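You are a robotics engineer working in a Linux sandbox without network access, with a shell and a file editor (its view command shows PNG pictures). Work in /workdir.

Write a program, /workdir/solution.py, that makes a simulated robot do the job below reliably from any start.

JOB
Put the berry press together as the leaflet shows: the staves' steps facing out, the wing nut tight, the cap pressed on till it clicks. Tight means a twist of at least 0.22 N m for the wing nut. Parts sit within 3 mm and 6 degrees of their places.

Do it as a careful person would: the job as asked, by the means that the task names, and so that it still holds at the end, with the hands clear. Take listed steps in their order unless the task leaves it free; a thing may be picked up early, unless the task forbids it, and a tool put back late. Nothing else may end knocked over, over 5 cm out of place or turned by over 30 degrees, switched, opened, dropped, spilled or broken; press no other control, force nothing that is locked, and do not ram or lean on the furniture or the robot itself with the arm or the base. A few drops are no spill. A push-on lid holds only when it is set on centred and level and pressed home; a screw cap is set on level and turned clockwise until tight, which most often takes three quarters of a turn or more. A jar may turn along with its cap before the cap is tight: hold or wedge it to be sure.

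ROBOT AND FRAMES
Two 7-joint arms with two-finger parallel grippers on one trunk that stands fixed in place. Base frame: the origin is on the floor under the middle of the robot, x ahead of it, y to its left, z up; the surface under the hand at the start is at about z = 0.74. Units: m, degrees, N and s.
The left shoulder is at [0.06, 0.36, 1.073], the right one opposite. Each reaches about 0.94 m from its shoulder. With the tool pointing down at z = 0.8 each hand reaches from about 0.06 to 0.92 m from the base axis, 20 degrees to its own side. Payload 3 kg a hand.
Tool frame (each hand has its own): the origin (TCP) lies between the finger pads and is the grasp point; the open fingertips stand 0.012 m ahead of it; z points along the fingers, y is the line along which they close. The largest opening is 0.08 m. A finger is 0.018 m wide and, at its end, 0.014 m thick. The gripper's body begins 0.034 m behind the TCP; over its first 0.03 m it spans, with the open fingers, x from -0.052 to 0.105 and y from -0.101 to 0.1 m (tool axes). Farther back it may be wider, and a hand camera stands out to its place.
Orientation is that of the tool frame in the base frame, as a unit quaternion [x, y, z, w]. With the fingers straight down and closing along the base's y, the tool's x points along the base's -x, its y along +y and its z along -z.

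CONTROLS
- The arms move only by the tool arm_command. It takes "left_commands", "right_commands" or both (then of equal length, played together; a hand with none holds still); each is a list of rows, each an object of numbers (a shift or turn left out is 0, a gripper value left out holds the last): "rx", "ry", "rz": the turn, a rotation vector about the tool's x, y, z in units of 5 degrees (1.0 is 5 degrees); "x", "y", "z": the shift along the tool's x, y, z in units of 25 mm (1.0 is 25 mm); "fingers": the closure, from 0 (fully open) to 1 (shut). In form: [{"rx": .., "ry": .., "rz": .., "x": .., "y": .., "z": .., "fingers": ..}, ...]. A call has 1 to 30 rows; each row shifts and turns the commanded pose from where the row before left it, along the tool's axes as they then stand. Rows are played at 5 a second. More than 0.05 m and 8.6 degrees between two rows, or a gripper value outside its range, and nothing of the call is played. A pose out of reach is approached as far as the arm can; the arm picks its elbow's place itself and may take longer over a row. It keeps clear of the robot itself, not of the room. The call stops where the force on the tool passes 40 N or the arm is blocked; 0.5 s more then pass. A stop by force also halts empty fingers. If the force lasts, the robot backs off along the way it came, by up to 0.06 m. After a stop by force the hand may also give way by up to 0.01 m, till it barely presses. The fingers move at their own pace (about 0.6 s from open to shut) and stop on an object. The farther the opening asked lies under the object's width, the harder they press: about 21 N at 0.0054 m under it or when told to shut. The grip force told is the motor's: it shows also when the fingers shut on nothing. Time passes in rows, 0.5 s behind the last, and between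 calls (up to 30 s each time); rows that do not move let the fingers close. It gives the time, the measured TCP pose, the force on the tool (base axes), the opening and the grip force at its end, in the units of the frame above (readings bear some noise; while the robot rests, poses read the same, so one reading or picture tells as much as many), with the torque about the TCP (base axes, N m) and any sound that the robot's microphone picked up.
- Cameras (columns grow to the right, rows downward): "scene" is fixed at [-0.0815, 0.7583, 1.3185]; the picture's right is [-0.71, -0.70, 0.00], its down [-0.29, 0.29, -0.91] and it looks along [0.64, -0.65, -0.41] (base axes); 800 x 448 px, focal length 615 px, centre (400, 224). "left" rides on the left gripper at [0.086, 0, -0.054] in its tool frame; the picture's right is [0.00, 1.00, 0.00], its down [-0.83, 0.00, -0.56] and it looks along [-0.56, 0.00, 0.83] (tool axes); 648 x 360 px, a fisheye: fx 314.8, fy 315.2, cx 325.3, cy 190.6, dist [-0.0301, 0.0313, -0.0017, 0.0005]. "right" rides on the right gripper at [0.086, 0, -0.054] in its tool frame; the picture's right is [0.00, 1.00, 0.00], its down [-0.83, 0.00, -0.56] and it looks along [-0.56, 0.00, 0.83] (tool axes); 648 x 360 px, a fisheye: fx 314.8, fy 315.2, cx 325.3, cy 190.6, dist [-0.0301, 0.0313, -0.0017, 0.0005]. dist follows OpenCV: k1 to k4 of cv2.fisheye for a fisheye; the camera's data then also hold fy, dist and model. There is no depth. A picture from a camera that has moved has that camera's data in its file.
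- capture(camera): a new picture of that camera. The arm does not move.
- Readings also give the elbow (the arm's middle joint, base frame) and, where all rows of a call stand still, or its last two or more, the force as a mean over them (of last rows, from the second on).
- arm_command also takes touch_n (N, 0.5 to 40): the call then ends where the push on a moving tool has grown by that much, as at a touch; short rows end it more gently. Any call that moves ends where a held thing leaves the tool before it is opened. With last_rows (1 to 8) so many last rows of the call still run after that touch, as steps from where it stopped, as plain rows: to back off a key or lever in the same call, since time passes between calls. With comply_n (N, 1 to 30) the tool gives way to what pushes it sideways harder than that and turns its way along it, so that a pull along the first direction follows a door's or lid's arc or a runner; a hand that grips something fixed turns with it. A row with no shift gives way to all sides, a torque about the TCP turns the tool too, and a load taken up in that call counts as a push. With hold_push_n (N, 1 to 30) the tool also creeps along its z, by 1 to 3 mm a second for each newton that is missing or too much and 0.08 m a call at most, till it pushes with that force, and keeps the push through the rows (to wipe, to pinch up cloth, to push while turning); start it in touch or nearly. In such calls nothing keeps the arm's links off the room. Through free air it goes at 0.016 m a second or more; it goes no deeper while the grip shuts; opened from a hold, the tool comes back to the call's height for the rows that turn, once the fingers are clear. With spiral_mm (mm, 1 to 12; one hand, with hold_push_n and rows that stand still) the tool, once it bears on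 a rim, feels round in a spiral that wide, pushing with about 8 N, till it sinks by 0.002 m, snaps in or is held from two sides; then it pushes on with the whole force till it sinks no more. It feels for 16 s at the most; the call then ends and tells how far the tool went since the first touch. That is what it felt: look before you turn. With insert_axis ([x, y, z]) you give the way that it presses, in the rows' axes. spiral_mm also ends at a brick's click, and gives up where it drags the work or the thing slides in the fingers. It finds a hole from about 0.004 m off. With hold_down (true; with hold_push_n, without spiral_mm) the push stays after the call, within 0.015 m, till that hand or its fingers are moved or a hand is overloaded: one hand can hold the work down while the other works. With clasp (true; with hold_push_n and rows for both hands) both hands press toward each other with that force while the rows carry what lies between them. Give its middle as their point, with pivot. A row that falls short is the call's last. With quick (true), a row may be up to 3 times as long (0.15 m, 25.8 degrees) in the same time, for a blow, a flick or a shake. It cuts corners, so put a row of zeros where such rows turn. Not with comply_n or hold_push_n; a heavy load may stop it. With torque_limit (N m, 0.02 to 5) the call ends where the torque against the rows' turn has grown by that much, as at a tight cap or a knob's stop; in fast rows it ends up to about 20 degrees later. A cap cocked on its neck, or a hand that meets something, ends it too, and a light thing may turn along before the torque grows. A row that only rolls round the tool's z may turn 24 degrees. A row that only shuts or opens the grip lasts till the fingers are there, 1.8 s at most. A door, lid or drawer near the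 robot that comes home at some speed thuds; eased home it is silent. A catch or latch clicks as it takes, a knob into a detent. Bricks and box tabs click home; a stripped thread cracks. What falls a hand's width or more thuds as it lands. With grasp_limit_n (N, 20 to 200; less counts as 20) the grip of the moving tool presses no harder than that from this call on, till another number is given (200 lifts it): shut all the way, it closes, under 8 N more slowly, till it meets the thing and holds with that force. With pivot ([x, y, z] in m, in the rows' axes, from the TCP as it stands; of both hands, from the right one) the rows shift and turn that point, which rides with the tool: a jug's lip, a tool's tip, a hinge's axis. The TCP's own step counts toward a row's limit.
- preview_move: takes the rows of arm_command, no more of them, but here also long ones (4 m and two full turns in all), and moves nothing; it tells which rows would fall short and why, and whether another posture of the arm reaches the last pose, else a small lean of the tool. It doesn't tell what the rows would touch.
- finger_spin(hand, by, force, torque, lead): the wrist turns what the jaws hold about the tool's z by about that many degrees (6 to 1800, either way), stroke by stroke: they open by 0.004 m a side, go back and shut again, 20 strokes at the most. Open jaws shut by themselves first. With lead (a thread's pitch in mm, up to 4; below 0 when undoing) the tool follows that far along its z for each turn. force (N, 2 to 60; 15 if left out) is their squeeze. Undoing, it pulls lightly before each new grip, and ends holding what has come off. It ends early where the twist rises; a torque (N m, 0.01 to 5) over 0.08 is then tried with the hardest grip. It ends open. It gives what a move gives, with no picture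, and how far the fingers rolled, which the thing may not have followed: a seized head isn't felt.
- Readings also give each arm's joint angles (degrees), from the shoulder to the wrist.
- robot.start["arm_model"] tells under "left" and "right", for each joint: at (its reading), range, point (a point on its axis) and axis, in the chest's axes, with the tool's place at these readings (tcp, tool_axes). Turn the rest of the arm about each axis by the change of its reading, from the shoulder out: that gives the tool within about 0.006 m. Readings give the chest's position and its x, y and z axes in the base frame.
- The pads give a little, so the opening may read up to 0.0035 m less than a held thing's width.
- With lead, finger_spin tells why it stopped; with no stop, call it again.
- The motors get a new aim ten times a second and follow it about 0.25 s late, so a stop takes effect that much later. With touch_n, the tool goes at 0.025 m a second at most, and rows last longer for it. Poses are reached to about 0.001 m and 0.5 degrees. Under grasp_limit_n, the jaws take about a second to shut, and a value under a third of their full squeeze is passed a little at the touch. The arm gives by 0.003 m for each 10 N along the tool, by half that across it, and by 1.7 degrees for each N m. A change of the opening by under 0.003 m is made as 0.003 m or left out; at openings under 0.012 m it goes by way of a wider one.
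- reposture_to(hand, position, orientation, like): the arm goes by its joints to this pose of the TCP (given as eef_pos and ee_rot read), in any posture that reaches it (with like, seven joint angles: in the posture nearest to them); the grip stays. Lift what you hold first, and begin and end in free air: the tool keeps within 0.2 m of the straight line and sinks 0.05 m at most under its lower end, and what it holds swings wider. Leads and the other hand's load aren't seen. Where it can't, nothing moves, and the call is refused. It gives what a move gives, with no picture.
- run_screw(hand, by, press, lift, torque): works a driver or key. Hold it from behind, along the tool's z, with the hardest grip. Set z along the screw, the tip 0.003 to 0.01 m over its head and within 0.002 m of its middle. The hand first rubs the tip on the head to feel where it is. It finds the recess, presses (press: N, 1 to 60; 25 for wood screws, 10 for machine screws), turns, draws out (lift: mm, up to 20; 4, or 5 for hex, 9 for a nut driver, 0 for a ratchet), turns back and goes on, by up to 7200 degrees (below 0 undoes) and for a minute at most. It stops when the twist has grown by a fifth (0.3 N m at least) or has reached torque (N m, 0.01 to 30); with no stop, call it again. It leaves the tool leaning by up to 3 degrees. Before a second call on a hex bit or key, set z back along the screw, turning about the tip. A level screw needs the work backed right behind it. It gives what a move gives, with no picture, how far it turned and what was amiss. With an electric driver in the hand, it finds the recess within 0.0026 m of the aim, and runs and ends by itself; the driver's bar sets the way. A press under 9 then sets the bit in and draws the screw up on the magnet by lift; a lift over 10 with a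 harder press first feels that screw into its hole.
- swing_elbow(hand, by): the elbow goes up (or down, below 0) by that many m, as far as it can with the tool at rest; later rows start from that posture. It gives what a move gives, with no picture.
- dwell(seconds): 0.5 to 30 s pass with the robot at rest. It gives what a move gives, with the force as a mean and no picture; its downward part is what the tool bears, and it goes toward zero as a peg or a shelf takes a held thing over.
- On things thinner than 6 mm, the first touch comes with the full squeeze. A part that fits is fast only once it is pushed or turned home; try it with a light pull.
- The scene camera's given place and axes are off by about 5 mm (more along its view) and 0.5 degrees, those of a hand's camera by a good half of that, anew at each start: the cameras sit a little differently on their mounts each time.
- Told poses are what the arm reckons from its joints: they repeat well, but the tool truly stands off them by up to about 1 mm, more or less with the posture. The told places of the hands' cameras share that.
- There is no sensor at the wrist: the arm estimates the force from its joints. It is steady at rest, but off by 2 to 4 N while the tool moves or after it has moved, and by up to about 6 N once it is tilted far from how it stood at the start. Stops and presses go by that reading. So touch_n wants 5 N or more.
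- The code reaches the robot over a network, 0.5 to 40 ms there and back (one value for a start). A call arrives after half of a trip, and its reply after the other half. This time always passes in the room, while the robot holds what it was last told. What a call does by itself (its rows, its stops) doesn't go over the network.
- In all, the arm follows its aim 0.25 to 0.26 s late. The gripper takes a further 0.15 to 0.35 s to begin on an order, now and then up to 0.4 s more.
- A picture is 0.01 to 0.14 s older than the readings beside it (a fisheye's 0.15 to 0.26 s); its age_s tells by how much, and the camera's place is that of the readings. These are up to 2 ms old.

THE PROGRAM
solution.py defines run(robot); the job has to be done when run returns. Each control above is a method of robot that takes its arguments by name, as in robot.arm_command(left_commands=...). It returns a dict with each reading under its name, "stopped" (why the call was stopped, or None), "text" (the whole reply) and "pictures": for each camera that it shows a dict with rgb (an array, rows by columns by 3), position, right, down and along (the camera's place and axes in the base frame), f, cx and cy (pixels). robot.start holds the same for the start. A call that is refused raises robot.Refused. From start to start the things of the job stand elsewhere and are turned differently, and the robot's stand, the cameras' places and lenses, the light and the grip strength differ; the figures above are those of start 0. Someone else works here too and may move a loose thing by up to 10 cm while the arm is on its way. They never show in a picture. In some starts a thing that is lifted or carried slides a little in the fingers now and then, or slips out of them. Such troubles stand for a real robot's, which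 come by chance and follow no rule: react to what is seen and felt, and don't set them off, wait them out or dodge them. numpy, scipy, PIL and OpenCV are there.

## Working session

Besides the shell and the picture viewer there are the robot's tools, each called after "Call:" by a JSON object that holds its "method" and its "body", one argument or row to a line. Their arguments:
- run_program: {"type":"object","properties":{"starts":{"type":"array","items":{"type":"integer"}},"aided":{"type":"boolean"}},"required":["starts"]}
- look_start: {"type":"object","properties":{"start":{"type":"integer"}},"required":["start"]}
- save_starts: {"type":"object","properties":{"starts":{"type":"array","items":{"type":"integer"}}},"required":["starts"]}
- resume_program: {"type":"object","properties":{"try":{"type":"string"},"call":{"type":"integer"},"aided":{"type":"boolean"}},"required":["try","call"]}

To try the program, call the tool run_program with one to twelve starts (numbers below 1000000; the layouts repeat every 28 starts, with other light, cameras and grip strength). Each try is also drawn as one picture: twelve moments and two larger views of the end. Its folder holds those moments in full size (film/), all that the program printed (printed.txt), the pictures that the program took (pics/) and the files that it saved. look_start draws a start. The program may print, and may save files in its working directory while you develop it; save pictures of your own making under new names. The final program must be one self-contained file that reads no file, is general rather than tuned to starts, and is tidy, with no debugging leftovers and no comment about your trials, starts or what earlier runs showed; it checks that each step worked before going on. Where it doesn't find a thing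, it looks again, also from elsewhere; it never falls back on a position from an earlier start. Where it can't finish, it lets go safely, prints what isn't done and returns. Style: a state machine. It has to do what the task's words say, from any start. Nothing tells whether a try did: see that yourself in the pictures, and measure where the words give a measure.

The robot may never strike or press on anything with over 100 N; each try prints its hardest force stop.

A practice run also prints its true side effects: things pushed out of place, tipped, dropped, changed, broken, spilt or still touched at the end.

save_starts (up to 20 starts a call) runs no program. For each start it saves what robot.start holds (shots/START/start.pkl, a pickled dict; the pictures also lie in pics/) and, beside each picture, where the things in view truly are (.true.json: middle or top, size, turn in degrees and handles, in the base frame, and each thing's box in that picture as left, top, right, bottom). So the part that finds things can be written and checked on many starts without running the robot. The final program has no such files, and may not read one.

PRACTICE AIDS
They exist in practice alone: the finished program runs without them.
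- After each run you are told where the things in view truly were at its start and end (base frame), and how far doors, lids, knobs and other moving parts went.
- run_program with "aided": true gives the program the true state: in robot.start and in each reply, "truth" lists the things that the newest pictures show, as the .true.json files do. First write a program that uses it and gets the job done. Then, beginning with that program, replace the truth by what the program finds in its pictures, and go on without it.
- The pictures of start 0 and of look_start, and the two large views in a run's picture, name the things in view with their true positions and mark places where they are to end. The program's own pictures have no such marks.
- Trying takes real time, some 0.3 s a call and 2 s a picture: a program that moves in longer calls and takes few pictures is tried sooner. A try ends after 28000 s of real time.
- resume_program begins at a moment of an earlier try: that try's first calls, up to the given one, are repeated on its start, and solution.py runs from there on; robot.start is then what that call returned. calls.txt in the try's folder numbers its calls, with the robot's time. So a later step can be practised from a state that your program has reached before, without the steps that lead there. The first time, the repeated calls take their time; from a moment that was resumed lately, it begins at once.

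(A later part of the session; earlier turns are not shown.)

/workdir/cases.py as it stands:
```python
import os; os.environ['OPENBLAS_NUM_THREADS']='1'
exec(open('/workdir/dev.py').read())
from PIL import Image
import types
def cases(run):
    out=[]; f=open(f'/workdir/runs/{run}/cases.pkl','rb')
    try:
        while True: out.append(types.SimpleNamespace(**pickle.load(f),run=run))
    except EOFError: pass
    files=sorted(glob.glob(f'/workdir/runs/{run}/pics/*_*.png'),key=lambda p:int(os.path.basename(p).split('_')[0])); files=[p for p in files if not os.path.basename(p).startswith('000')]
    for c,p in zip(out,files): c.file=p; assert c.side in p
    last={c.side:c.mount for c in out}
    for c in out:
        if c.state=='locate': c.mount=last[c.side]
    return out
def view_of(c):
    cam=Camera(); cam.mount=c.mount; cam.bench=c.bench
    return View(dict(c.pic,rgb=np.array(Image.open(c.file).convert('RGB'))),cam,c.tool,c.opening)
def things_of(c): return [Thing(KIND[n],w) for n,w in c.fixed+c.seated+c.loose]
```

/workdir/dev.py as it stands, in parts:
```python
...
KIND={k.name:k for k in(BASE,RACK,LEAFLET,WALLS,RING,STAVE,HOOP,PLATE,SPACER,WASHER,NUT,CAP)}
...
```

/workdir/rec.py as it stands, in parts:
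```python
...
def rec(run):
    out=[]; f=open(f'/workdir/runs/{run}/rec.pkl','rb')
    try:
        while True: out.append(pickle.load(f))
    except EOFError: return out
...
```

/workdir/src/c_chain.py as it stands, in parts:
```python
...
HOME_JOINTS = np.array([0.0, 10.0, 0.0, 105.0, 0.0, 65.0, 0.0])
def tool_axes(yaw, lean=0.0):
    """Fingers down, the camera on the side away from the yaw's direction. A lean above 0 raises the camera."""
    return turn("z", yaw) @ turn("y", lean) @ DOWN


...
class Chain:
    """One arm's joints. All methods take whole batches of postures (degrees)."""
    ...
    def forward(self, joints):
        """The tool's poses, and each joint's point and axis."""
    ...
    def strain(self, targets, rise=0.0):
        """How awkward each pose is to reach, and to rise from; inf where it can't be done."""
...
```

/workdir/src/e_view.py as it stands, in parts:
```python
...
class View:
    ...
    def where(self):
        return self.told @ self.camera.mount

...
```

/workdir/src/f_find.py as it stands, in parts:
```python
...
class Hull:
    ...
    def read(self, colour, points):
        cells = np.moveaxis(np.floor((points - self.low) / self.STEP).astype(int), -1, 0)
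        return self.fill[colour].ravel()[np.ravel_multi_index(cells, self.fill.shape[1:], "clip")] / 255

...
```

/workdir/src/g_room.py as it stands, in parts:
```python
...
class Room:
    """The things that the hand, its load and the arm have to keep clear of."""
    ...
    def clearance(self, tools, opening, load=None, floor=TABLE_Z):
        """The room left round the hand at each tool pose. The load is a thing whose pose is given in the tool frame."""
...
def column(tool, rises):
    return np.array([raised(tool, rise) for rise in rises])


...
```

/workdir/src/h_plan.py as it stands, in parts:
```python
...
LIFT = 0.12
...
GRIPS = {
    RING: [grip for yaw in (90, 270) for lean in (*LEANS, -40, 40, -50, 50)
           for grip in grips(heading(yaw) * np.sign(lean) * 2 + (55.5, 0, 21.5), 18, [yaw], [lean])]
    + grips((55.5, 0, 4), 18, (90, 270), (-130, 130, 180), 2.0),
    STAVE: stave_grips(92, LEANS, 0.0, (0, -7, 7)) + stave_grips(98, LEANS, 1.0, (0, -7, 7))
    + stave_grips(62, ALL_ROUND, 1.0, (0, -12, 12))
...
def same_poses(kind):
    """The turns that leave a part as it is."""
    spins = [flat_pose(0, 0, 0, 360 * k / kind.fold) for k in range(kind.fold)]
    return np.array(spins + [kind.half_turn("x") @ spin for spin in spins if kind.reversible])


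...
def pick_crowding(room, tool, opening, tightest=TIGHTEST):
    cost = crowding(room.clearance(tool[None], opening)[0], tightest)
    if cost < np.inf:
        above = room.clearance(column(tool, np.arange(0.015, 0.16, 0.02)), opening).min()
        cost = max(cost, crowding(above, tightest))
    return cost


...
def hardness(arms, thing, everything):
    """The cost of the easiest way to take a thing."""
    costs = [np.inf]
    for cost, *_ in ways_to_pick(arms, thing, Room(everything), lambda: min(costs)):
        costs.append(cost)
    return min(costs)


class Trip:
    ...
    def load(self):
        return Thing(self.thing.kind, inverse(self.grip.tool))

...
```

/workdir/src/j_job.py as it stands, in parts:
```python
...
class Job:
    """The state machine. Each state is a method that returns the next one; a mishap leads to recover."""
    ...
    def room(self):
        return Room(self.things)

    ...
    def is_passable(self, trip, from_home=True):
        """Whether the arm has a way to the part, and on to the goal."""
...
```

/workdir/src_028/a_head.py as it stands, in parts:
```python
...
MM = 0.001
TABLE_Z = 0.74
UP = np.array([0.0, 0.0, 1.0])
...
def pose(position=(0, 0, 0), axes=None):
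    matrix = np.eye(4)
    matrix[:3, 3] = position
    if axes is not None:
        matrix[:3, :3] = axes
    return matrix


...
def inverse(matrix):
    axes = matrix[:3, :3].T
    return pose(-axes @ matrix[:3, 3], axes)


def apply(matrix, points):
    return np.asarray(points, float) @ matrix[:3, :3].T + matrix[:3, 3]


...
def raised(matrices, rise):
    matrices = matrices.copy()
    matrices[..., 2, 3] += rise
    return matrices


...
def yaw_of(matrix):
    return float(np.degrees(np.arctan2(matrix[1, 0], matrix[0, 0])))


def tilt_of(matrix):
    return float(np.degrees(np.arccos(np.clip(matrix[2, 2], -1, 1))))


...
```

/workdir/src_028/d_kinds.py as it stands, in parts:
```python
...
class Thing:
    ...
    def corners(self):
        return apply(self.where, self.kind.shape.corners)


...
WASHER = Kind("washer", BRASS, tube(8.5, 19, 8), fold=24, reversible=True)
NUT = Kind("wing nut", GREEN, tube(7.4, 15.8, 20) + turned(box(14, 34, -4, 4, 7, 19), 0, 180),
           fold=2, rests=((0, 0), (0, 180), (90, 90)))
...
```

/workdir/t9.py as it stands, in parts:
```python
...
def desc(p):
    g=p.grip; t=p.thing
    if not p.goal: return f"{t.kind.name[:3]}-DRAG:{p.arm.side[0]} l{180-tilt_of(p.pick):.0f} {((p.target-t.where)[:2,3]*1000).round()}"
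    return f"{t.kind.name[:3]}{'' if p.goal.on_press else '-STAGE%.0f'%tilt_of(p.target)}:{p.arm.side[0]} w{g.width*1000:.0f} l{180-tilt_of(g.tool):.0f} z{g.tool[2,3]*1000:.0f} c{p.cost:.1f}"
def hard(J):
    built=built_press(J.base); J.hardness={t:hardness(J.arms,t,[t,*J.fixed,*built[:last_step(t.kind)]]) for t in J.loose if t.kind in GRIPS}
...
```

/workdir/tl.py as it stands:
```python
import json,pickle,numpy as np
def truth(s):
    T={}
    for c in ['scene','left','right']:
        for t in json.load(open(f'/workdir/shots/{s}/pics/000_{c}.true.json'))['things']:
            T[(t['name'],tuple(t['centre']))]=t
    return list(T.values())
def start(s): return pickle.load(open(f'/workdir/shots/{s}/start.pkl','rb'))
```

```bash
cd /workdir; grep -E 'choose|FAILED|#.*(left the tool|blocked|thud)' runs/029_start64/log.txt | cut -c1-150 | head -22; python rec.py 029_start64 326 334 | cut -c1-230; python rec.py 029_start64 564 571 | cut -c1-200; ls runs/029_start64/film; python - <<'E'
import pickle,numpy as np
np.set_printoptions(suppress=True,precision=3)
for x in pickle.load(open('/workdir/runs/029_start64/world_324.pkl','rb')): print([(n,w[:3,3]) for n,w in x if n in('leaflet','base','rack','washer','top hoop')])
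E
```

```text
choose #40 t64.3 washer DRAG [820.  -90.7 744. ] right w0 l12 z27 c-0.2 cpu22.7
    # 47  the arm was blocked (forearm on something ou  [826.7 -93.3 768.8] F [-0.6, 0.2, 1.7] T [-0.19, 0.22, 0.02] op 0.0
choose #87 t178.6 washer DRAG [820.5 -90.5 744. ] right w0 l15 z26 c-0.2 cpu22.7
    # 93  the arm was blocked; the commanded pose is n  [829.4 -99.2 777.9] F [-1.1, 2.0, -0.2] T [-0.22, 0.11, -0.08] op 0.0
    # 94  the arm was blocked (forearm on something ou  [832.2 -99.6 778.8] F [-1.2, 0.5, 0.6] T [-0.19, 0.16, -0.06] op 0.0
choose #134 t289.5 washer DRAG [820.4 -90.6 744. ] right w0 l15 z26 c-0.2 cpu22.9
    # 140  the arm was blocked; the commanded pose is n  [828.6 -96.9 773.5] F [-0.8, 0.2, 1.0] T [-0.1, 0.2, -0.03] op 0.0
    # 141  the arm was blocked (forearm on something ou  [830.1 -97.7 773.6] F [-1.3, 0.1, 0.7] T [-0.13, 0.13, -0.08] op 0.0
choose #182 t401.6 washer DRAG [820.2 -90.6 744. ] right w0 l12 z27 c-0.1 cpu22.6
    # 188  the arm was blocked; the commanded pose is n  [829.4 -92.4 773.5] F [-0.4, 1.1, 1.8] T [-0.2, 0.18, 0.05] op 0.0
    # 189  the arm was blocked; the commanded pose is n  [833.8 -94.4 771.5] F [-0.7, 1.6, 1.8] T [-0.38, 0.11, 0.0] op 0.0
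choose #229 t511.7 washer DRAG [820.3 -90.5 744. ] right w0 l0 z24 c-0.1 cpu25.0
    # 237  the arm was blocked (forearm on something ou  [806.  -95.3 766.8] F [0.1, 1.1, 2.6] T [-0.28, 0.05, -0.03] op 0.0
    # 238  the arm was blocked; the commanded pose is n  [ 802.2 -108.6  767. ] F [0.4, 0.7, 1.5] T [-0.19, 0.18, 0.0] op 0.0
drag #238 t564.0 FAILED Mishap stopped in row 6 (right hand): the arm was blocked; the commanded pose is now the measured one
choose #277 t626.3 washer DRAG [820.1 -90.7 744. ] right w0 l12 z27 c-0.1 cpu25.8
    # 283  the arm was blocked (forearm on something ou  [824.6 -91.  774.4] F [-1.4, 0.6, 2.5] T [-0.06, -0.02, -0.11] op 0.0
    # 285  the arm was blocked (forearm on something ou  [827.8 -92.  775.9] F [-0.3, -0.3, 1.7] T [-0.13, 0.32, -0.08] op 0.0
drag #285 t675.0 FAILED Mishap stopped in row 4 (right hand): the arm was blocked (forearm on something outside); the commanded pose is now the measur
choose #324 t736.6 washer DRAG [820.1 -90.6 744. ] right w0 l0 z24 c-0.1 cpu25.2
    # 332  the arm was blocked; the commanded pose is n  [804.5 -94.6 766.8] F [-0.4, -1.2, 2.6] T [0.18, -0.13, -0.07] op 0.0
    # 333  the arm was blocked (forearm on something ou  [803.  -99.1 766.5] F [0.1, -0.7, 2.1] T [0.12, 0.11, -0.08] op 0.0
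326 l 770.0 0 {} reposture_to [ 359.5  420.3 1119.7] yaw0 lean0.1 op 0.08 F [-1.0, 0.8, -1.4] Tz 0.2 [ -9 -46  -1 152  -1  74 -10]  
327 r 776.8 30 {}  [ 773.  -117.1  938.9] yaw56 lean0.2 op 0.0795 F [-1.5, -2.1, 3.7] Tz -0.13 [  1  48  26  69 -21  66 -27]  
328 r 778.1 4 {}  [802.5 -96.  870.8] yaw60 lean0.3 op 0.0795 F [0.2, 0.9, 1.5] Tz -0.12 [  7  63  24  52 -22  68 -32]  
329 r 779.7 1 {} 1.0 [802.4 -95.9 870.9] yaw60 lean0.3 op 0.0 F [0.1, 0.9, 1.3] Tz -0.12 [  7  63  24  52 -22  68 -32]  
330 capture []
331 r 785.4 10 {'touch_n': 8}  [802.8 -95.5 766.1] yaw60 lean0.1 op 0.0 F [0.1, -1.2, 1.9] Tz -0.04 [  9  74  21  46 -23  62 -32]  
332 r 787.1 11 {'touch_n': 8}  [804.5 -94.6 766.8] yaw60 lean0.5 op 0.0 F [-0.4, -1.2, 2.6] Tz -0.07 [  9  74  21  46 -23  62 -32] stopped in row 6 (right hand): the arm was blocked; the commanded pose 
333 r 788.3 13 {}  [803.  -99.1 766.5] yaw60 lean0.4 op 0.0 F [0.1, -0.7, 2.1] Tz -0.08 [  8  73  21  48 -23  61 -32] stopped in row 4 (right hand): the arm was blocked (forearm on somethi 
334 r 795.1 30 {}  [ 741.4  -64.7 1000.5] yaw152 lean0.2 op 0.0 F [-0.4, -2.1, 3.1] Tz -0.07 [  -1   46   39   69  -28   73 -115]  
564 l 1329.6 0 {} reposture_to [ 359.5  419.9 1120.1] yaw0 lean0.2 op 0.08 F [-0.5, 0.1, -0.7] Tz -0.04 [ -9 -46  -1 152  -1  74  -9]  
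565 r 1333.8 18 {}  [815.6 -97.4 873.4] yaw60 lean14.9 op 0.0795 F [-0.9, -0.8, 1.5] Tz 0.01 [  4  56  19  67  -7  47 -40]  
566 r 1335.3 1 {} 1.0 [815.4 -97.5 873.6] yaw60 lean14.9 op 0.0 F [-0.4, -0.9, 1.1] Tz -0.01 [  4  55  19  67  -7  47 -40]  
567 capture []
568 r 1341.1 10 {'touch_n': 8}  [814.2 -96.7 766.1] yaw60 lean14.9 op 0.0 F [-0.1, -0.7, -0.4] Tz -0.01 [  6  67  18  62  -8  40 -41]  
569 r 1343.4 11 {'touch_n': 8}  [814.9 -96.8 763.1] yaw60 lean14.9 op 0.0 F [0.6, -1.0, 0.3] Tz 0.05 [  6  68  17  62  -8  40 -42] stopped in row 9 (right hand): the force on the tool changed by as mu
570 r 1346.3 12 {}  [ 799.2 -154.2  763.2] yaw60 lean15.1 op 0.0 F [0.5, -0.7, 5.5] Tz -0.01 [  0  61  18  75  -8  34 -45]  
571 r 1349.2 5 {'touch_n': 16}  [ 798.9 -154.7  811.2] yaw60 lean14.9 op 0.0 F [-2.0, -0.2, 1.7] Tz -0.18 [  0  55  19  78  -7  37 -45]  
00_0s.png
01_38s.png
02_122s.png
03_176s.png
04_339s.png
05_484s.png
06_777s.png
07_1106s.png
08_1365s.png
09_1599s.png
10_1982s.png
11_2224s.png
[('base', array([ 0.68 , -0.049,  0.74 ])), ('leaflet', array([ 0.88 , -0.029,  0.74 ]))]
[]
[('rack', array([0.735, 0.221, 0.74 ])), ('top hoop', array([ 0.719, -0.302,  0.74 ])), ('washer', array([ 0.82 , -0.091,  0.74 ]))]
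```

View /workdir/runs/029_start64/film.png

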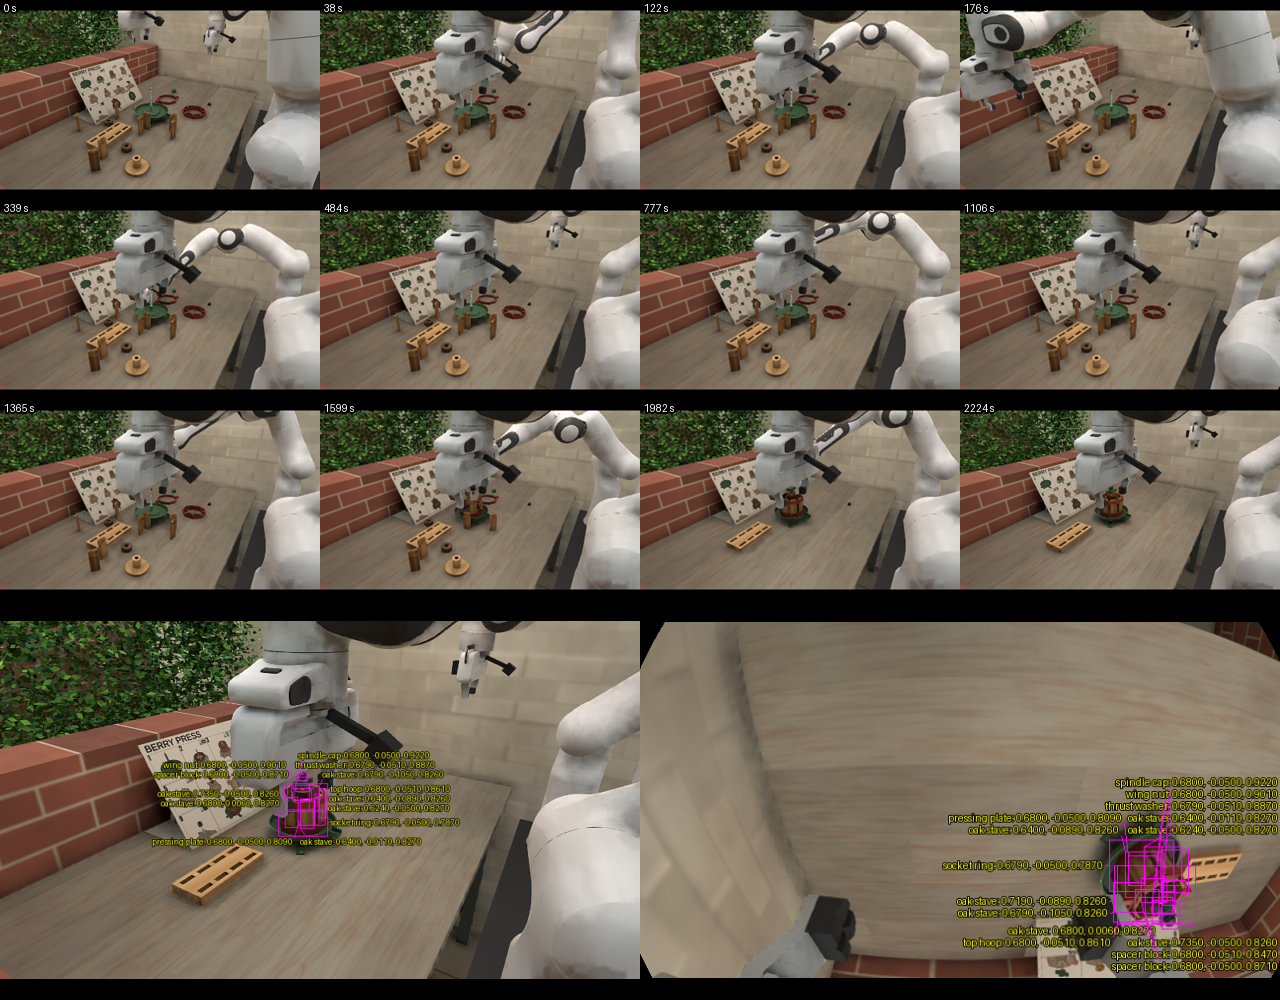

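```bash
cd /workdir; cat > t32.py <<'E'
exec(open('lib.py').read())
from rec import rec
R=rec('029_start64'); st=R[0][2]
ch=Chain(st['arm_model']['right'],pose(st['chest position'],np.transpose(st['chest axes'])))
K=[Thing(KIND[a],w) for x in pickle.load(open('runs/029_start64/world_324.pkl','rb')) for a,w in x]
for n in (47,93,94,140,188,189,237,238,283,332,333,379,425,426,568,569,570):
    r=R[n][2]; q=np.array(r['right_joint angles']); T,P,A=(v[0] for v in ch.forward(q[None]))
    z=A[4]*np.sign(A[4]@(P[4]-P[3])); y=A[5]; x=np.cross(y,z); F=pose(P[5],np.array([x,y,z]).T)
    links=np.linspace(P[3],P[4],5); d=[(cKDTree(apply(t.where,t.kind.cloud)).query(links)[0].min(),t.kind.name) for t in K]
    print(n,'B' if 'block' in (r['stopped'] or '') else '-',q.astype(int),'spindle in link5',apply(inverse(F),K[0].where[:3,3]+.1824*UP)*1000,f'{min(d)[0]*1000:.0f}',min(d)[1],'wrist',P[5]*1000)
print(P*1000,A,r['right_elbow'], 'elbow in link5',apply(inverse(F),P[3])*1000)
E
python t32.py
```

```text
47 B [   6   71   21   55  -18   45 -116] spindle in link5 [ 30.3 114.   31.4] 117 base wrist [ 718.2 -160.9  954.2]
93 B [  9  66  13  61  -9  38 -19] spindle in link5 [ 24.7 111.   37.6] 115 base wrist [ 706.3 -161.6  955.2]
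94 B [  9  67  13  61  -9  37 -19] spindle in link5 [ 25.8 111.9  36.6] 116 base wrist [ 707.7 -162.   955.4]
140 B [  5  68  20  61 -18  38 -15] spindle in link5 [ 14.7 115.   39. ] 117 base wrist [ 708.  -165.4  949.4]
188 B [   9   70   16   53  -11   46 -119] spindle in link5 [ 40.2 108.2  27.7] 114 base wrist [ 719.1 -154.9  960.1]
189 B [   9   72   16   52  -11   46 -119] spindle in link5 [ 39.  110.5  23.7] 115 base wrist [ 721.3 -156.2  956.6]
237 B [ 15  72   8  47  -8  59 -37] spindle in link5 [47.8 91.7 18.1] 101 base wrist [ 721.9 -131.6  972.3]
238 B [ 14  69   8  53  -8  56 -38] spindle in link5 [ 42.3 101.3  27. ] 109 base wrist [ 717.5 -143.8  972.1]
283 B [13 68  9 56 -2 45 57] spindle in link5 [ 43.5 100.2  27.4] 108 base wrist [ 714.2 -149.1  962.1]
332 B [  9  74  21  46 -23  62 -32] spindle in link5 [45.6 97.  21.9] 105 base wrist [ 725.2 -135.4  972.7]
333 B [  8  73  21  48 -23  61 -32] spindle in link5 [ 44.1 100.4  26. ] 109 base wrist [ 723.9 -139.7  973.5]
379 B [ 14  71  10  48 -11  60 -56] spindle in link5 [45.5 91.8 20.8] 100 base wrist [ 720.6 -131.9  972. ]
425 B [13 69  9 55 -2 45 57] spindle in link5 [ 44.2 101.4  26.1] 109 base wrist [ 715.6 -149.9  961.8]
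426 B [13 69  9 54 -2 44 57] spindle in link5 [ 44.7 100.5  24.2] 108 base wrist [ 716.7 -148.7  960.9]
568 - [  6  67  18  62  -8  40 -41] spindle in link5 [ 28.1 114.6  40.8] 120 base wrist [ 705.1 -168.7  949.3]
569 - [  6  68  17  62  -8  40 -42] spindle in link5 [ 26.  115.4  38.5] 119 base wrist [ 705.6 -168.8  946.2]
570 - [  0  61  18  75  -8  34 -45] spindle in link5 [ 13.2 160.3  64.9] 168 base wrist [ 687.9 -220.9  947. ]
[[  60.  -359.9 1073.2]
 [  60.  -359.9 1073.2]
 [ 337.4 -360.  1224.5]
 [ 374.9 -333.6 1155.8]
 [ 687.9 -220.9  947. ]
 [ 687.9 -220.9  947. ]
 [ 786.2 -177.5  859.7]] [[ 0.   0.   1. ]
 [ 0.   1.   0. ]
 [ 0.9 -0.   0.5]
 [-0.2  0.9  0.3]
 [ 0.7  0.3 -0.7]
 [-0.3  0.9  0.2]
 [ 0.1  0.2 -1. ]] [0.375, -0.333, 1.155] elbow in link5 [  81.6   11.7 -384. ]
```

View /workdir/runs/029_start64/film/04_339s.png

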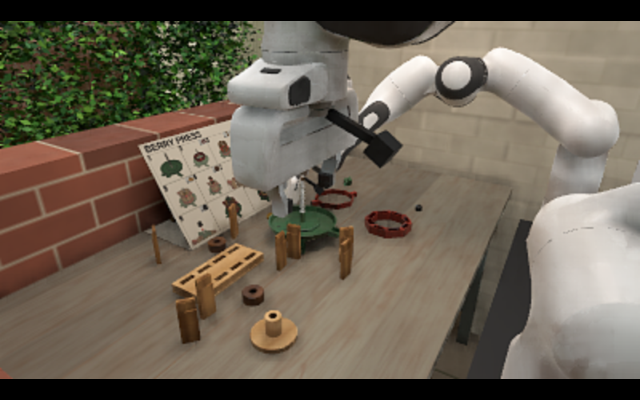

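```bash
cd /workdir; cat > t33.py <<'E'
exec(open('t9.py').read().split("if __name__")[0])
def world(run,n):
    W=[[Thing(KIND[a],w) for a,w in x] for x in pickle.load(open(f'runs/{run}/world_{n:03d}.pkl','rb'))]
    J=Job(robot); J.base=W[0][0]; J.fixed,J.seated,J.loose=W; hard(J); return J
if __name__=='__main__':
    J=world(sys.argv[1],int(sys.argv[2])); t=[t for t in J.loose if t.kind.name==sys.argv[3]][0]
    for a in J.arms: print(a.side,a.chain.forward(HOME_JOINTS[None])[2][0,4:6].round(1).tolist())
    print({x.kind.name[:4]+str(i):round(h,1) for i,(x,h) in enumerate(J.hardness.items())})
    print('now',hardness(J.arms,t,J.things))
    for way in(J.to_press,J.to_bench):
        for p in way(t): print(way.__name__,desc(p),yaw_of(p.pick),bool(J.is_passable(p)))
    for l in (0,12,24):
      for yaw in range(0,360,30):
        T=pose(t.where[:3,3]+.014*UP,tool_axes(yaw,l)); print(l,yaw,f'{J.arms[1].chain.strain(T[None],LIFT)[0]:.1f}',f'{J.room.clearance(T[None],.056)[0]*1000:.0f}',f'{J.room.clearance(column(T,np.arange(.015,.16,.02)),.056).min()*1000:.0f}',end=' | ')
      print()
E
python t33.py 029_start64 40 washer
```

```text
left [[-0.9, 0.0, 0.4], [0.0, 1.0, 0.0]]
right [[0.9, -0.0, -0.4], [0.0, 1.0, -0.0]]
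{'sock0': np.float64(0.3), 'pres1': np.float64(0.3), 'top 2': np.float64(1.0), 'stav3': np.float64(1.6), 'stav4': np.float64(0.5), 'stav5': np.float64(0.4), 'stav6': np.float64(0.5), 'stav7': np.float64(0.3), 'stav8': np.float64(3.1), 'stav9': np.float64(0.4), 'stav10': np.float64(0.3), 'spac11': np.float64(0.3), 'spac12': np.float64(0.8), 'wing13': np.float64(0.4), 'wash14': inf, 'cap15': np.float64(0.8)}
now inf
0 0 inf 9 13 | 0 30 inf 0 6 | 0 60 inf -2 -1 | 0 90 inf -2 -2 | 0 120 inf -2 -0 | 0 150 inf -2 -0 | 0 180 inf -2 -2 | 0 210 inf -2 -1 | 0 240 inf -2 -1 | 0 270 inf -2 -2 | 0 300 inf -2 -0 | 0 330 inf 9 13 | 
12 0 inf 0 12 | 12 30 inf 0 7 | 12 60 inf -2 -2 | 12 90 inf -2 -2 | 12 120 inf -2 2 | 12 150 0.8 0 12 | 12 180 0.8 0 12 | 12 210 inf 0 2 | 12 240 inf -2 0 | 12 270 inf -2 -2 | 12 300 inf -2 -2 | 12 330 inf 0 8 | 
24 0 inf -2 -1 | 24 30 inf -2 -2 | 24 60 inf -2 -2 | 24 90 inf -2 -2 | 24 120 inf -2 0 | 24 150 1.3 0 0 | 24 180 1.4 0 0 | 24 210 inf 0 0 | 24 240 inf -2 0 | 24 270 2.9 -2 -2 | 24 300 inf -2 -2 | 24 330 inf -2 -2 | 
```

```bash
cd /workdir; cat > t34.py <<'E'
exec(open('t33.py').read().rsplit("if __name__",1)[0])
J=world('029_start64',40); t=[t for t in J.loose if t.kind is WASHER][0]
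for l in (8,12,18,24):
  for yaw in (150,165,180,195,210):
    T=pose(t.where[:3,3]+.0165*UP,tool_axes(yaw,l)); 
    print(l,yaw,f'{J.arms[1].chain.strain(T[None],LIFT)[0]:.1f}',[(x.kind.name,round(Room([x]).clearance(T[None],.056)[0]*1000,1)) for x in J.things if Room([x]).clearance(T[None],.056)[0]<.01],end=' | ')
  print()
print(t.where, tilt_of(t.where))
E
python t34.py
```

```text
8 150 1.3 [('base', np.float64(4.5)), ('leaflet', np.float64(4.0)), ('washer', np.float64(9.0))] | 8 165 0.9 [('base', np.float64(4.7)), ('leaflet', np.float64(4.1)), ('washer', np.float64(9.0))] | 8 180 0.8 [('base', np.float64(4.5)), ('leaflet', np.float64(5.5)), ('washer', np.float64(9.0))] | 8 195 1.0 [('base', np.float64(4.4)), ('leaflet', np.float64(3.2)), ('washer', np.float64(9.0))] | 8 210 inf [('base', np.float64(0.0)), ('leaflet', np.float64(4.0)), ('washer', np.float64(9.0))] | 
12 150 0.8 [('base', np.float64(0.4)), ('washer', np.float64(9.0))] | 12 165 0.7 [('base', np.float64(1.2)), ('washer', np.float64(9.0))] | 12 180 0.8 [('base', np.float64(0.5)), ('washer', np.float64(9.0))] | 12 195 1.1 [('base', np.float64(0.4)), ('leaflet', np.float64(9.6)), ('washer', np.float64(9.0))] | 12 210 inf [('base', np.float64(0.0)), ('washer', np.float64(9.0))] | 
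18 150 0.9 [('base', np.float64(0.0)), ('washer', np.float64(9.0))] | 18 165 1.0 [('base', np.float64(0.0)), ('washer', np.float64(9.0))] | 18 180 1.1 [('base', np.float64(0.0)), ('washer', np.float64(9.0))] | 18 195 1.3 [('base', np.float64(0.0)), ('washer', np.float64(9.0))] | 18 210 inf [('base', np.float64(0.0)), ('washer', np.float64(9.0))] | 
24 150 1.3 [('base', np.float64(0.0)), ('washer', np.float64(9.0))] | 24 165 1.3 [('base', np.float64(0.0)), ('washer', np.float64(9.0))] | 24 180 1.4 [('base', np.float64(0.0)), ('washer', np.float64(9.0))] | 24 195 1.6 [('base', np.float64(0.0)), ('washer', np.float64(9.0))] | 24 210 inf [('base', np.float64(0.0)), ('washer', np.float64(9.0))] | 
[[ 0.95  0.32  0.    0.82]
 [-0.32  0.95  0.   -0.09]
 [ 0.    0.    1.    0.74]
 [ 0.    0.    0.    1.  ]] 8.537736462515939e-07
```

```bash
cd /workdir; grep -c blocked runs/02[789]*/log.txt | grep -v ':0'; grep -h blocked runs/02[78]*/log.txt runs/029_start{53,54,56,57,62}/log.txt | cut -c1-150 | head; cat > t34.py <<'E'
exec(open('t33.py').read().rsplit("if __name__",1)[0])
for n in (574,611):
    J=world('029_start62',n); t=[t for t in J.loose if t.kind is NUT][0]; print(t.where.round(3),t.on_bench,J.hardness[t],t.corners[:,2].min())
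    for way in(J.to_press,J.to_bench,J.dragged):
        for p in way(t): print(way.__name__,desc(p),bool(J.is_passable(p)))
E
python t34.py; grep -A12 'choose #524' runs/029_start62/log.txt | cut -c1-170;  grep -A5 'choose #611' runs/029_start62/log.txt | cut -c1-170
```

```text
runs/029_start64/log.txt:28
[[-0.99  0.12 -0.07  0.53]
 [-0.06  0.06  1.   -0.3 ]
 [ 0.12  0.99 -0.05  0.76]
 [ 0.    0.    0.    1.  ]] False inf 0.7386811343674805
[[-1.   -0.   -0.09  0.53]
 [-0.09 -0.    1.   -0.3 ]
 [-0.    1.    0.    0.76]
 [ 0.    0.    0.    1.  ]] True 3.2552438223187594 0.74
to_press win:r w68 l50 z13 c8.6 True
to_press win:r w68 l40 z13 c8.7 True
to_press win:r w68 l60 z13 c8.9 True
to_bench win-STAGE30:r w68 l60 z13 c8.3 True
to_bench win-STAGE30:r w68 l50 z13 c8.3 True
to_bench win-STAGE20:r w68 l40 z13 c8.7 True
to_bench win-STAGE90:r w68 l80 z13 c14.9 True
to_bench win-STAGE30:r w68 l90 z13 c15.0 False
to_bench win-STAGE90:r w68 l90 z13 c15.1 True
to_bench win-STAGE90:r w68 l100 z13 c15.2 True
to_bench win-STAGE90:r w68 l100 z13 c15.3 True
to_bench win-STAGE90:r w68 l70 z13 c15.9 True
to_bench win-STAGE90:r w68 l110 z13 c16.2 True
to_bench win-STAGE90:r w68 l110 z13 c16.3 True
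to_bench win-STAGE90:r w68 l120 z13 c17.5 True
to_bench win-STAGE100:r w68 l120 z13 c17.7 True
to_bench win-STAGE100:r w68 l130 z13 c18.9 True
to_bench win-STAGE110:r w68 l140 z13 c20.6 True
dragged win-DRAG:r l0 [ 0. 30.] True
dragged win-DRAG:r l0 [ 0. 30.] True
dragged win-DRAG:r l0 [ 0. 30.] True
dragged win-DRAG:r l0 [ 0. 30.] True
dragged win-DRAG:r l0 [ 0. 30.] True
dragged win-DRAG:r l0 [ 0. 30.] True
choose #524 t1135.2 wing nut STAGE [ 502.5 -283.5  750. ] right w68 l150 z3 c19.5 cpu2.4
  approach #528 t1154.2 e[ 0.6 -0.7  0. ] dy1 tilt180/180 true[ 503. -283.  750.] h115
  pick #530 t1161.9 op67.8
    #532 lin in_hand a0.65 seen[0.2 0.1 1.3] 1 true slide[-0.2  0.6  1.2] tilt60/120 err[ 0.4 -0.5  0. ] dy0 SLIDE
    #534 ins in_hand a0.57 seen[ 0.1 -0.1  1.7] 1 true slide[-0.4 -0.2  1.3] tilt59/121 err[0.5 0.1 0.4] dy-2 SLIDE
  survey #574 t1233.5 
    #574 seated washer True a0.60 sh0.82 d[-0.5  0.3 -0.2] 1.2 e[-0.4 -1.3  0. ] dy0 tilt0/0 true[680. -50. 887.]
  take_stock #574 t1233.5 rack:0.56 wing:0.68([ 530.6 -287.5  755. ] tilt93) cap:0.66
choose #574 t1233.5 FAILED Mishap no wing nut can be taken
  recover #574 t1233.5 
  survey #611 t1325.2 
    #611 seated washer True a0.65 sh0.80 d[-0.6  0.6  0.1] 1.9 e[-0.4 -1.3  0. ] dy0 tilt0/0 true[680. -50. 887.]
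  take_stock #611 t1325.2 rack:0.64 wing:0.61([ 530.1 -287.   755.8] tilt90) cap:0.67
choose #611 t1325.2 wing nut [ 530.1 -287.   755.8] right w68 l50 z13 c8.6 cpu0.4
  approach #613 t1341.0 e[ 0.4 -0.9 -0.2] dy-1 tilt90/90 true[ 531. -286.  756.] h115
  pick #615 t1348.2 op68.2
    # 616  the held thing left the tool; the commanded   [ 531.8 -285.1  875.8] F [-2.6, 2.7, -2.2] T [-0.36, 0.09, 0.08] op 0.0182
carry #616 t1349.9 FAILED Slip the part slipped out of the fingers
  recover #617 t1351.0 
```

```bash
cd /workdir; cat > t34.py <<'E'
exec(open('t33.py').read().rsplit("if __name__",1)[0])
J=world('029_start62',574); t=[t for t in J.loose if t.kind is NUT][0]; print(t.where@t.where.T,np.linalg.det(t.where))
for g in GRIPS[NUT]:
    for tw in t.where@same_poses(NUT):
        T=tw@g.tool
        if T[2,2]<-.9:
            lift=max(0,TABLE_Z+1.7*MM+abs(T[2,:3])@(9*MM,40*MM,12*MM)-T[2,3]); T=raised(T,lift)
            print(g.width,round(180-tilt_of(T)),round(lift*1000,1),J.arms[1].chain.strain(T[None],LIFT),[(x.kind.name,round(Room([x]).clearance(T[None],g.opening)[0]*1000,1)) for x in J.things if Room([x]).clearance(T[None],g.opening)[0]<.01],pick_crowding(J.room,T,g.opening))
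E
python t34.py
```

```text
[[ 1.28 -0.16  0.4   0.53]
 [-0.16  1.09 -0.22 -0.3 ]
 [ 0.4  -0.22  1.57  0.76]
 [ 0.53 -0.3   0.76  1.  ]] 0.9999999999999996
0.068 18 5.6 [0.96] [('base', np.float64(0.0)), ('leaflet', np.float64(0.0)), ('walls', np.float64(0.0)), ('socket ring', np.float64(0.0)), ('stave', np.float64(0.0)), ('stave', np.float64(0.0)), ('stave', np.float64(0.0)), ('stave', np.float64(0.0)), ('stave', np.float64(0.0)), ('stave', np.float64(0.0)), ('stave', np.float64(0.0)), ('stave', np.float64(0.0)), ('top hoop', np.float64(0.0)), ('pressing plate', np.float64(0.0)), ('spacer', np.float64(0.0)), ('spacer', np.float64(0.0)), ('washer', np.float64(0.0)), ('rack', np.float64(0.0)), ('wing nut', np.float64(0.0)), ('cap', np.float64(0.0))] inf
0.068 10 4.6 [0.46] [('base', np.float64(0.0)), ('leaflet', np.float64(0.0)), ('walls', np.float64(0.0)), ('socket ring', np.float64(0.0)), ('stave', np.float64(0.0)), ('stave', np.float64(0.0)), ('stave', np.float64(0.0)), ('stave', np.float64(0.0)), ('stave', np.float64(0.0)), ('stave', np.float64(0.0)), ('stave', np.float64(0.0)), ('stave', np.float64(0.0)), ('top hoop', np.float64(0.0)), ('pressing plate', np.float64(0.0)), ('spacer', np.float64(0.0)), ('spacer', np.float64(0.0)), ('washer', np.float64(0.0)), ('rack', np.float64(0.0)), ('wing nut', np.float64(0.0)), ('cap', np.float64(0.0))] inf
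0.068 8 4.0 [0.32] [('base', np.float64(0.0)), ('leaflet', np.float64(0.0)), ('walls', np.float64(0.0)), ('socket ring', np.float64(0.0)), ('stave', np.float64(0.0)), ('stave', np.float64(0.0)), ('stave', np.float64(0.0)), ('stave', np.float64(0.0)), ('stave', np.float64(0.0)), ('stave', np.float64(0.0)), ('stave', np.float64(0.0)), ('stave', np.float64(0.0)), ('top hoop', np.float64(0.0)), ('pressing plate', np.float64(0.0)), ('spacer', np.float64(0.0)), ('spacer', np.float64(0.0)), ('washer', np.float64(0.0)), ('rack', np.float64(0.0)), ('wing nut', np.float64(0.0)), ('cap', np.float64(0.0))] inf
0.068 15 5.3 [0.64] [('base', np.float64(0.0)), ('leaflet', np.float64(0.0)), ('walls', np.float64(0.0)), ('socket ring', np.float64(0.0)), ('stave', np.float64(0.0)), ('stave', np.float64(0.0)), ('stave', np.float64(0.0)), ('stave', np.float64(0.0)), ('stave', np.float64(0.0)), ('stave', np.float64(0.0)), ('stave', np.float64(0.0)), ('stave', np.float64(0.0)), ('top hoop', np.float64(0.0)), ('pressing plate', np.float64(0.0)), ('spacer', np.float64(0.0)), ('spacer', np.float64(0.0)), ('washer', np.float64(0.0)), ('rack', np.float64(0.0)), ('wing nut', np.float64(0.0)), ('cap', np.float64(0.0))] inf
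0.068 24 6.1 [1.16] [('base', np.float64(0.0)), ('leaflet', np.float64(0.0)), ('walls', np.float64(0.0)), ('socket ring', np.float64(0.0)), ('stave', np.float64(0.0)), ('stave', np.float64(0.0)), ('stave', np.float64(0.0)), ('stave', np.float64(0.0)), ('stave', np.float64(0.0)), ('stave', np.float64(0.0)), ('stave', np.float64(0.0)), ('stave', np.float64(0.0)), ('top hoop', np.float64(0.0)), ('pressing plate', np.float64(0.0)), ('spacer', np.float64(0.0)), ('spacer', np.float64(0.0)), ('washer', np.float64(0.0)), ('rack', np.float64(0.0)), ('wing nut', np.float64(0.0)), ('cap', np.float64(0.0))] inf
0.068 24 6.1 [inf] [('base', np.float64(0.0)), ('leaflet', np.float64(0.0)), ('walls', np.float64(0.0)), ('socket ring', np.float64(0.0)), ('stave', np.float64(0.0)), ('stave', np.float64(0.0)), ('stave', np.float64(0.0)), ('stave', np.float64(0.0)), ('stave', np.float64(0.0)), ('stave', np.float64(0.0)), ('stave', np.float64(0.0)), ('stave', np.float64(0.0)), ('top hoop', np.float64(0.0)), ('pressing plate', np.float64(0.0)), ('spacer', np.float64(0.0)), ('spacer', np.float64(0.0)), ('washer', np.float64(0.0)), ('rack', np.float64(0.0)), ('wing nut', np.float64(0.0)), ('cap', np.float64(0.0))] inf
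0.068 15 5.3 [inf] [('base', np.float64(0.0)), ('leaflet', np.float64(0.0)), ('walls', np.float64(0.0)), ('socket ring', np.float64(0.0)), ('stave', np.float64(0.0)), ('stave', np.float64(0.0)), ('stave', np.float64(0.0)), ('stave', np.float64(0.0)), ('stave', np.float64(0.0)), ('stave', np.float64(0.0)), ('stave', np.float64(0.0)), ('stave', np.float64(0.0)), ('top hoop', np.float64(0.0)), ('pressing plate', np.float64(0.0)), ('spacer', np.float64(0.0)), ('spacer', np.float64(0.0)), ('washer', np.float64(0.0)), ('rack', np.float64(0.0)), ('wing nut', np.float64(0.0)), ('cap', np.float64(0.0))] inf
0.068 8 4.0 [inf] [('base', np.float64(0.0)), ('leaflet', np.float64(0.0)), ('walls', np.float64(0.0)), ('socket ring', np.float64(0.0)), ('stave', np.float64(0.0)), ('stave', np.float64(0.0)), ('stave', np.float64(0.0)), ('stave', np.float64(0.0)), ('stave', np.float64(0.0)), ('stave', np.float64(0.0)), ('stave', np.float64(0.0)), ('stave', np.float64(0.0)), ('top hoop', np.float64(0.0)), ('pressing plate', np.float64(0.0)), ('spacer', np.float64(0.0)), ('spacer', np.float64(0.0)), ('washer', np.float64(0.0)), ('rack', np.float64(0.0)), ('wing nut', np.float64(0.0)), ('cap', np.float64(0.0))] inf
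0.068 10 4.6 [1.06] [('base', np.float64(0.0)), ('leaflet', np.float64(0.0)), ('walls', np.float64(0.0)), ('socket ring', np.float64(0.0)), ('stave', np.float64(0.0)), ('stave', np.float64(0.0)), ('stave', np.float64(0.0)), ('stave', np.float64(0.0)), ('stave', np.float64(0.0)), ('stave', np.float64(0.0)), ('stave', np.float64(0.0)), ('stave', np.float64(0.0)), ('top hoop', np.float64(0.0)), ('pressing plate', np.float64(0.0)), ('spacer', np.float64(0.0)), ('spacer', np.float64(0.0)), ('washer', np.float64(0.0)), ('rack', np.float64(0.0)), ('wing nut', np.float64(0.0)), ('cap', np.float64(0.0))] inf
0.068 18 5.6 [1.16] [('base', np.float64(0.0)), ('leaflet', np.float64(0.0)), ('walls', np.float64(0.0)), ('socket ring', np.float64(0.0)), ('stave', np.float64(0.0)), ('stave', np.float64(0.0)), ('stave', np.float64(0.0)), ('stave', np.float64(0.0)), ('stave', np.float64(0.0)), ('stave', np.float64(0.0)), ('stave', np.float64(0.0)), ('stave', np.float64(0.0)), ('top hoop', np.float64(0.0)), ('pressing plate', np.float64(0.0)), ('spacer', np.float64(0.0)), ('spacer', np.float64(0.0)), ('washer', np.float64(0.0)), ('rack', np.float64(0.0)), ('wing nut', np.float64(0.0)), ('cap', np.float64(0.0))] inf
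```

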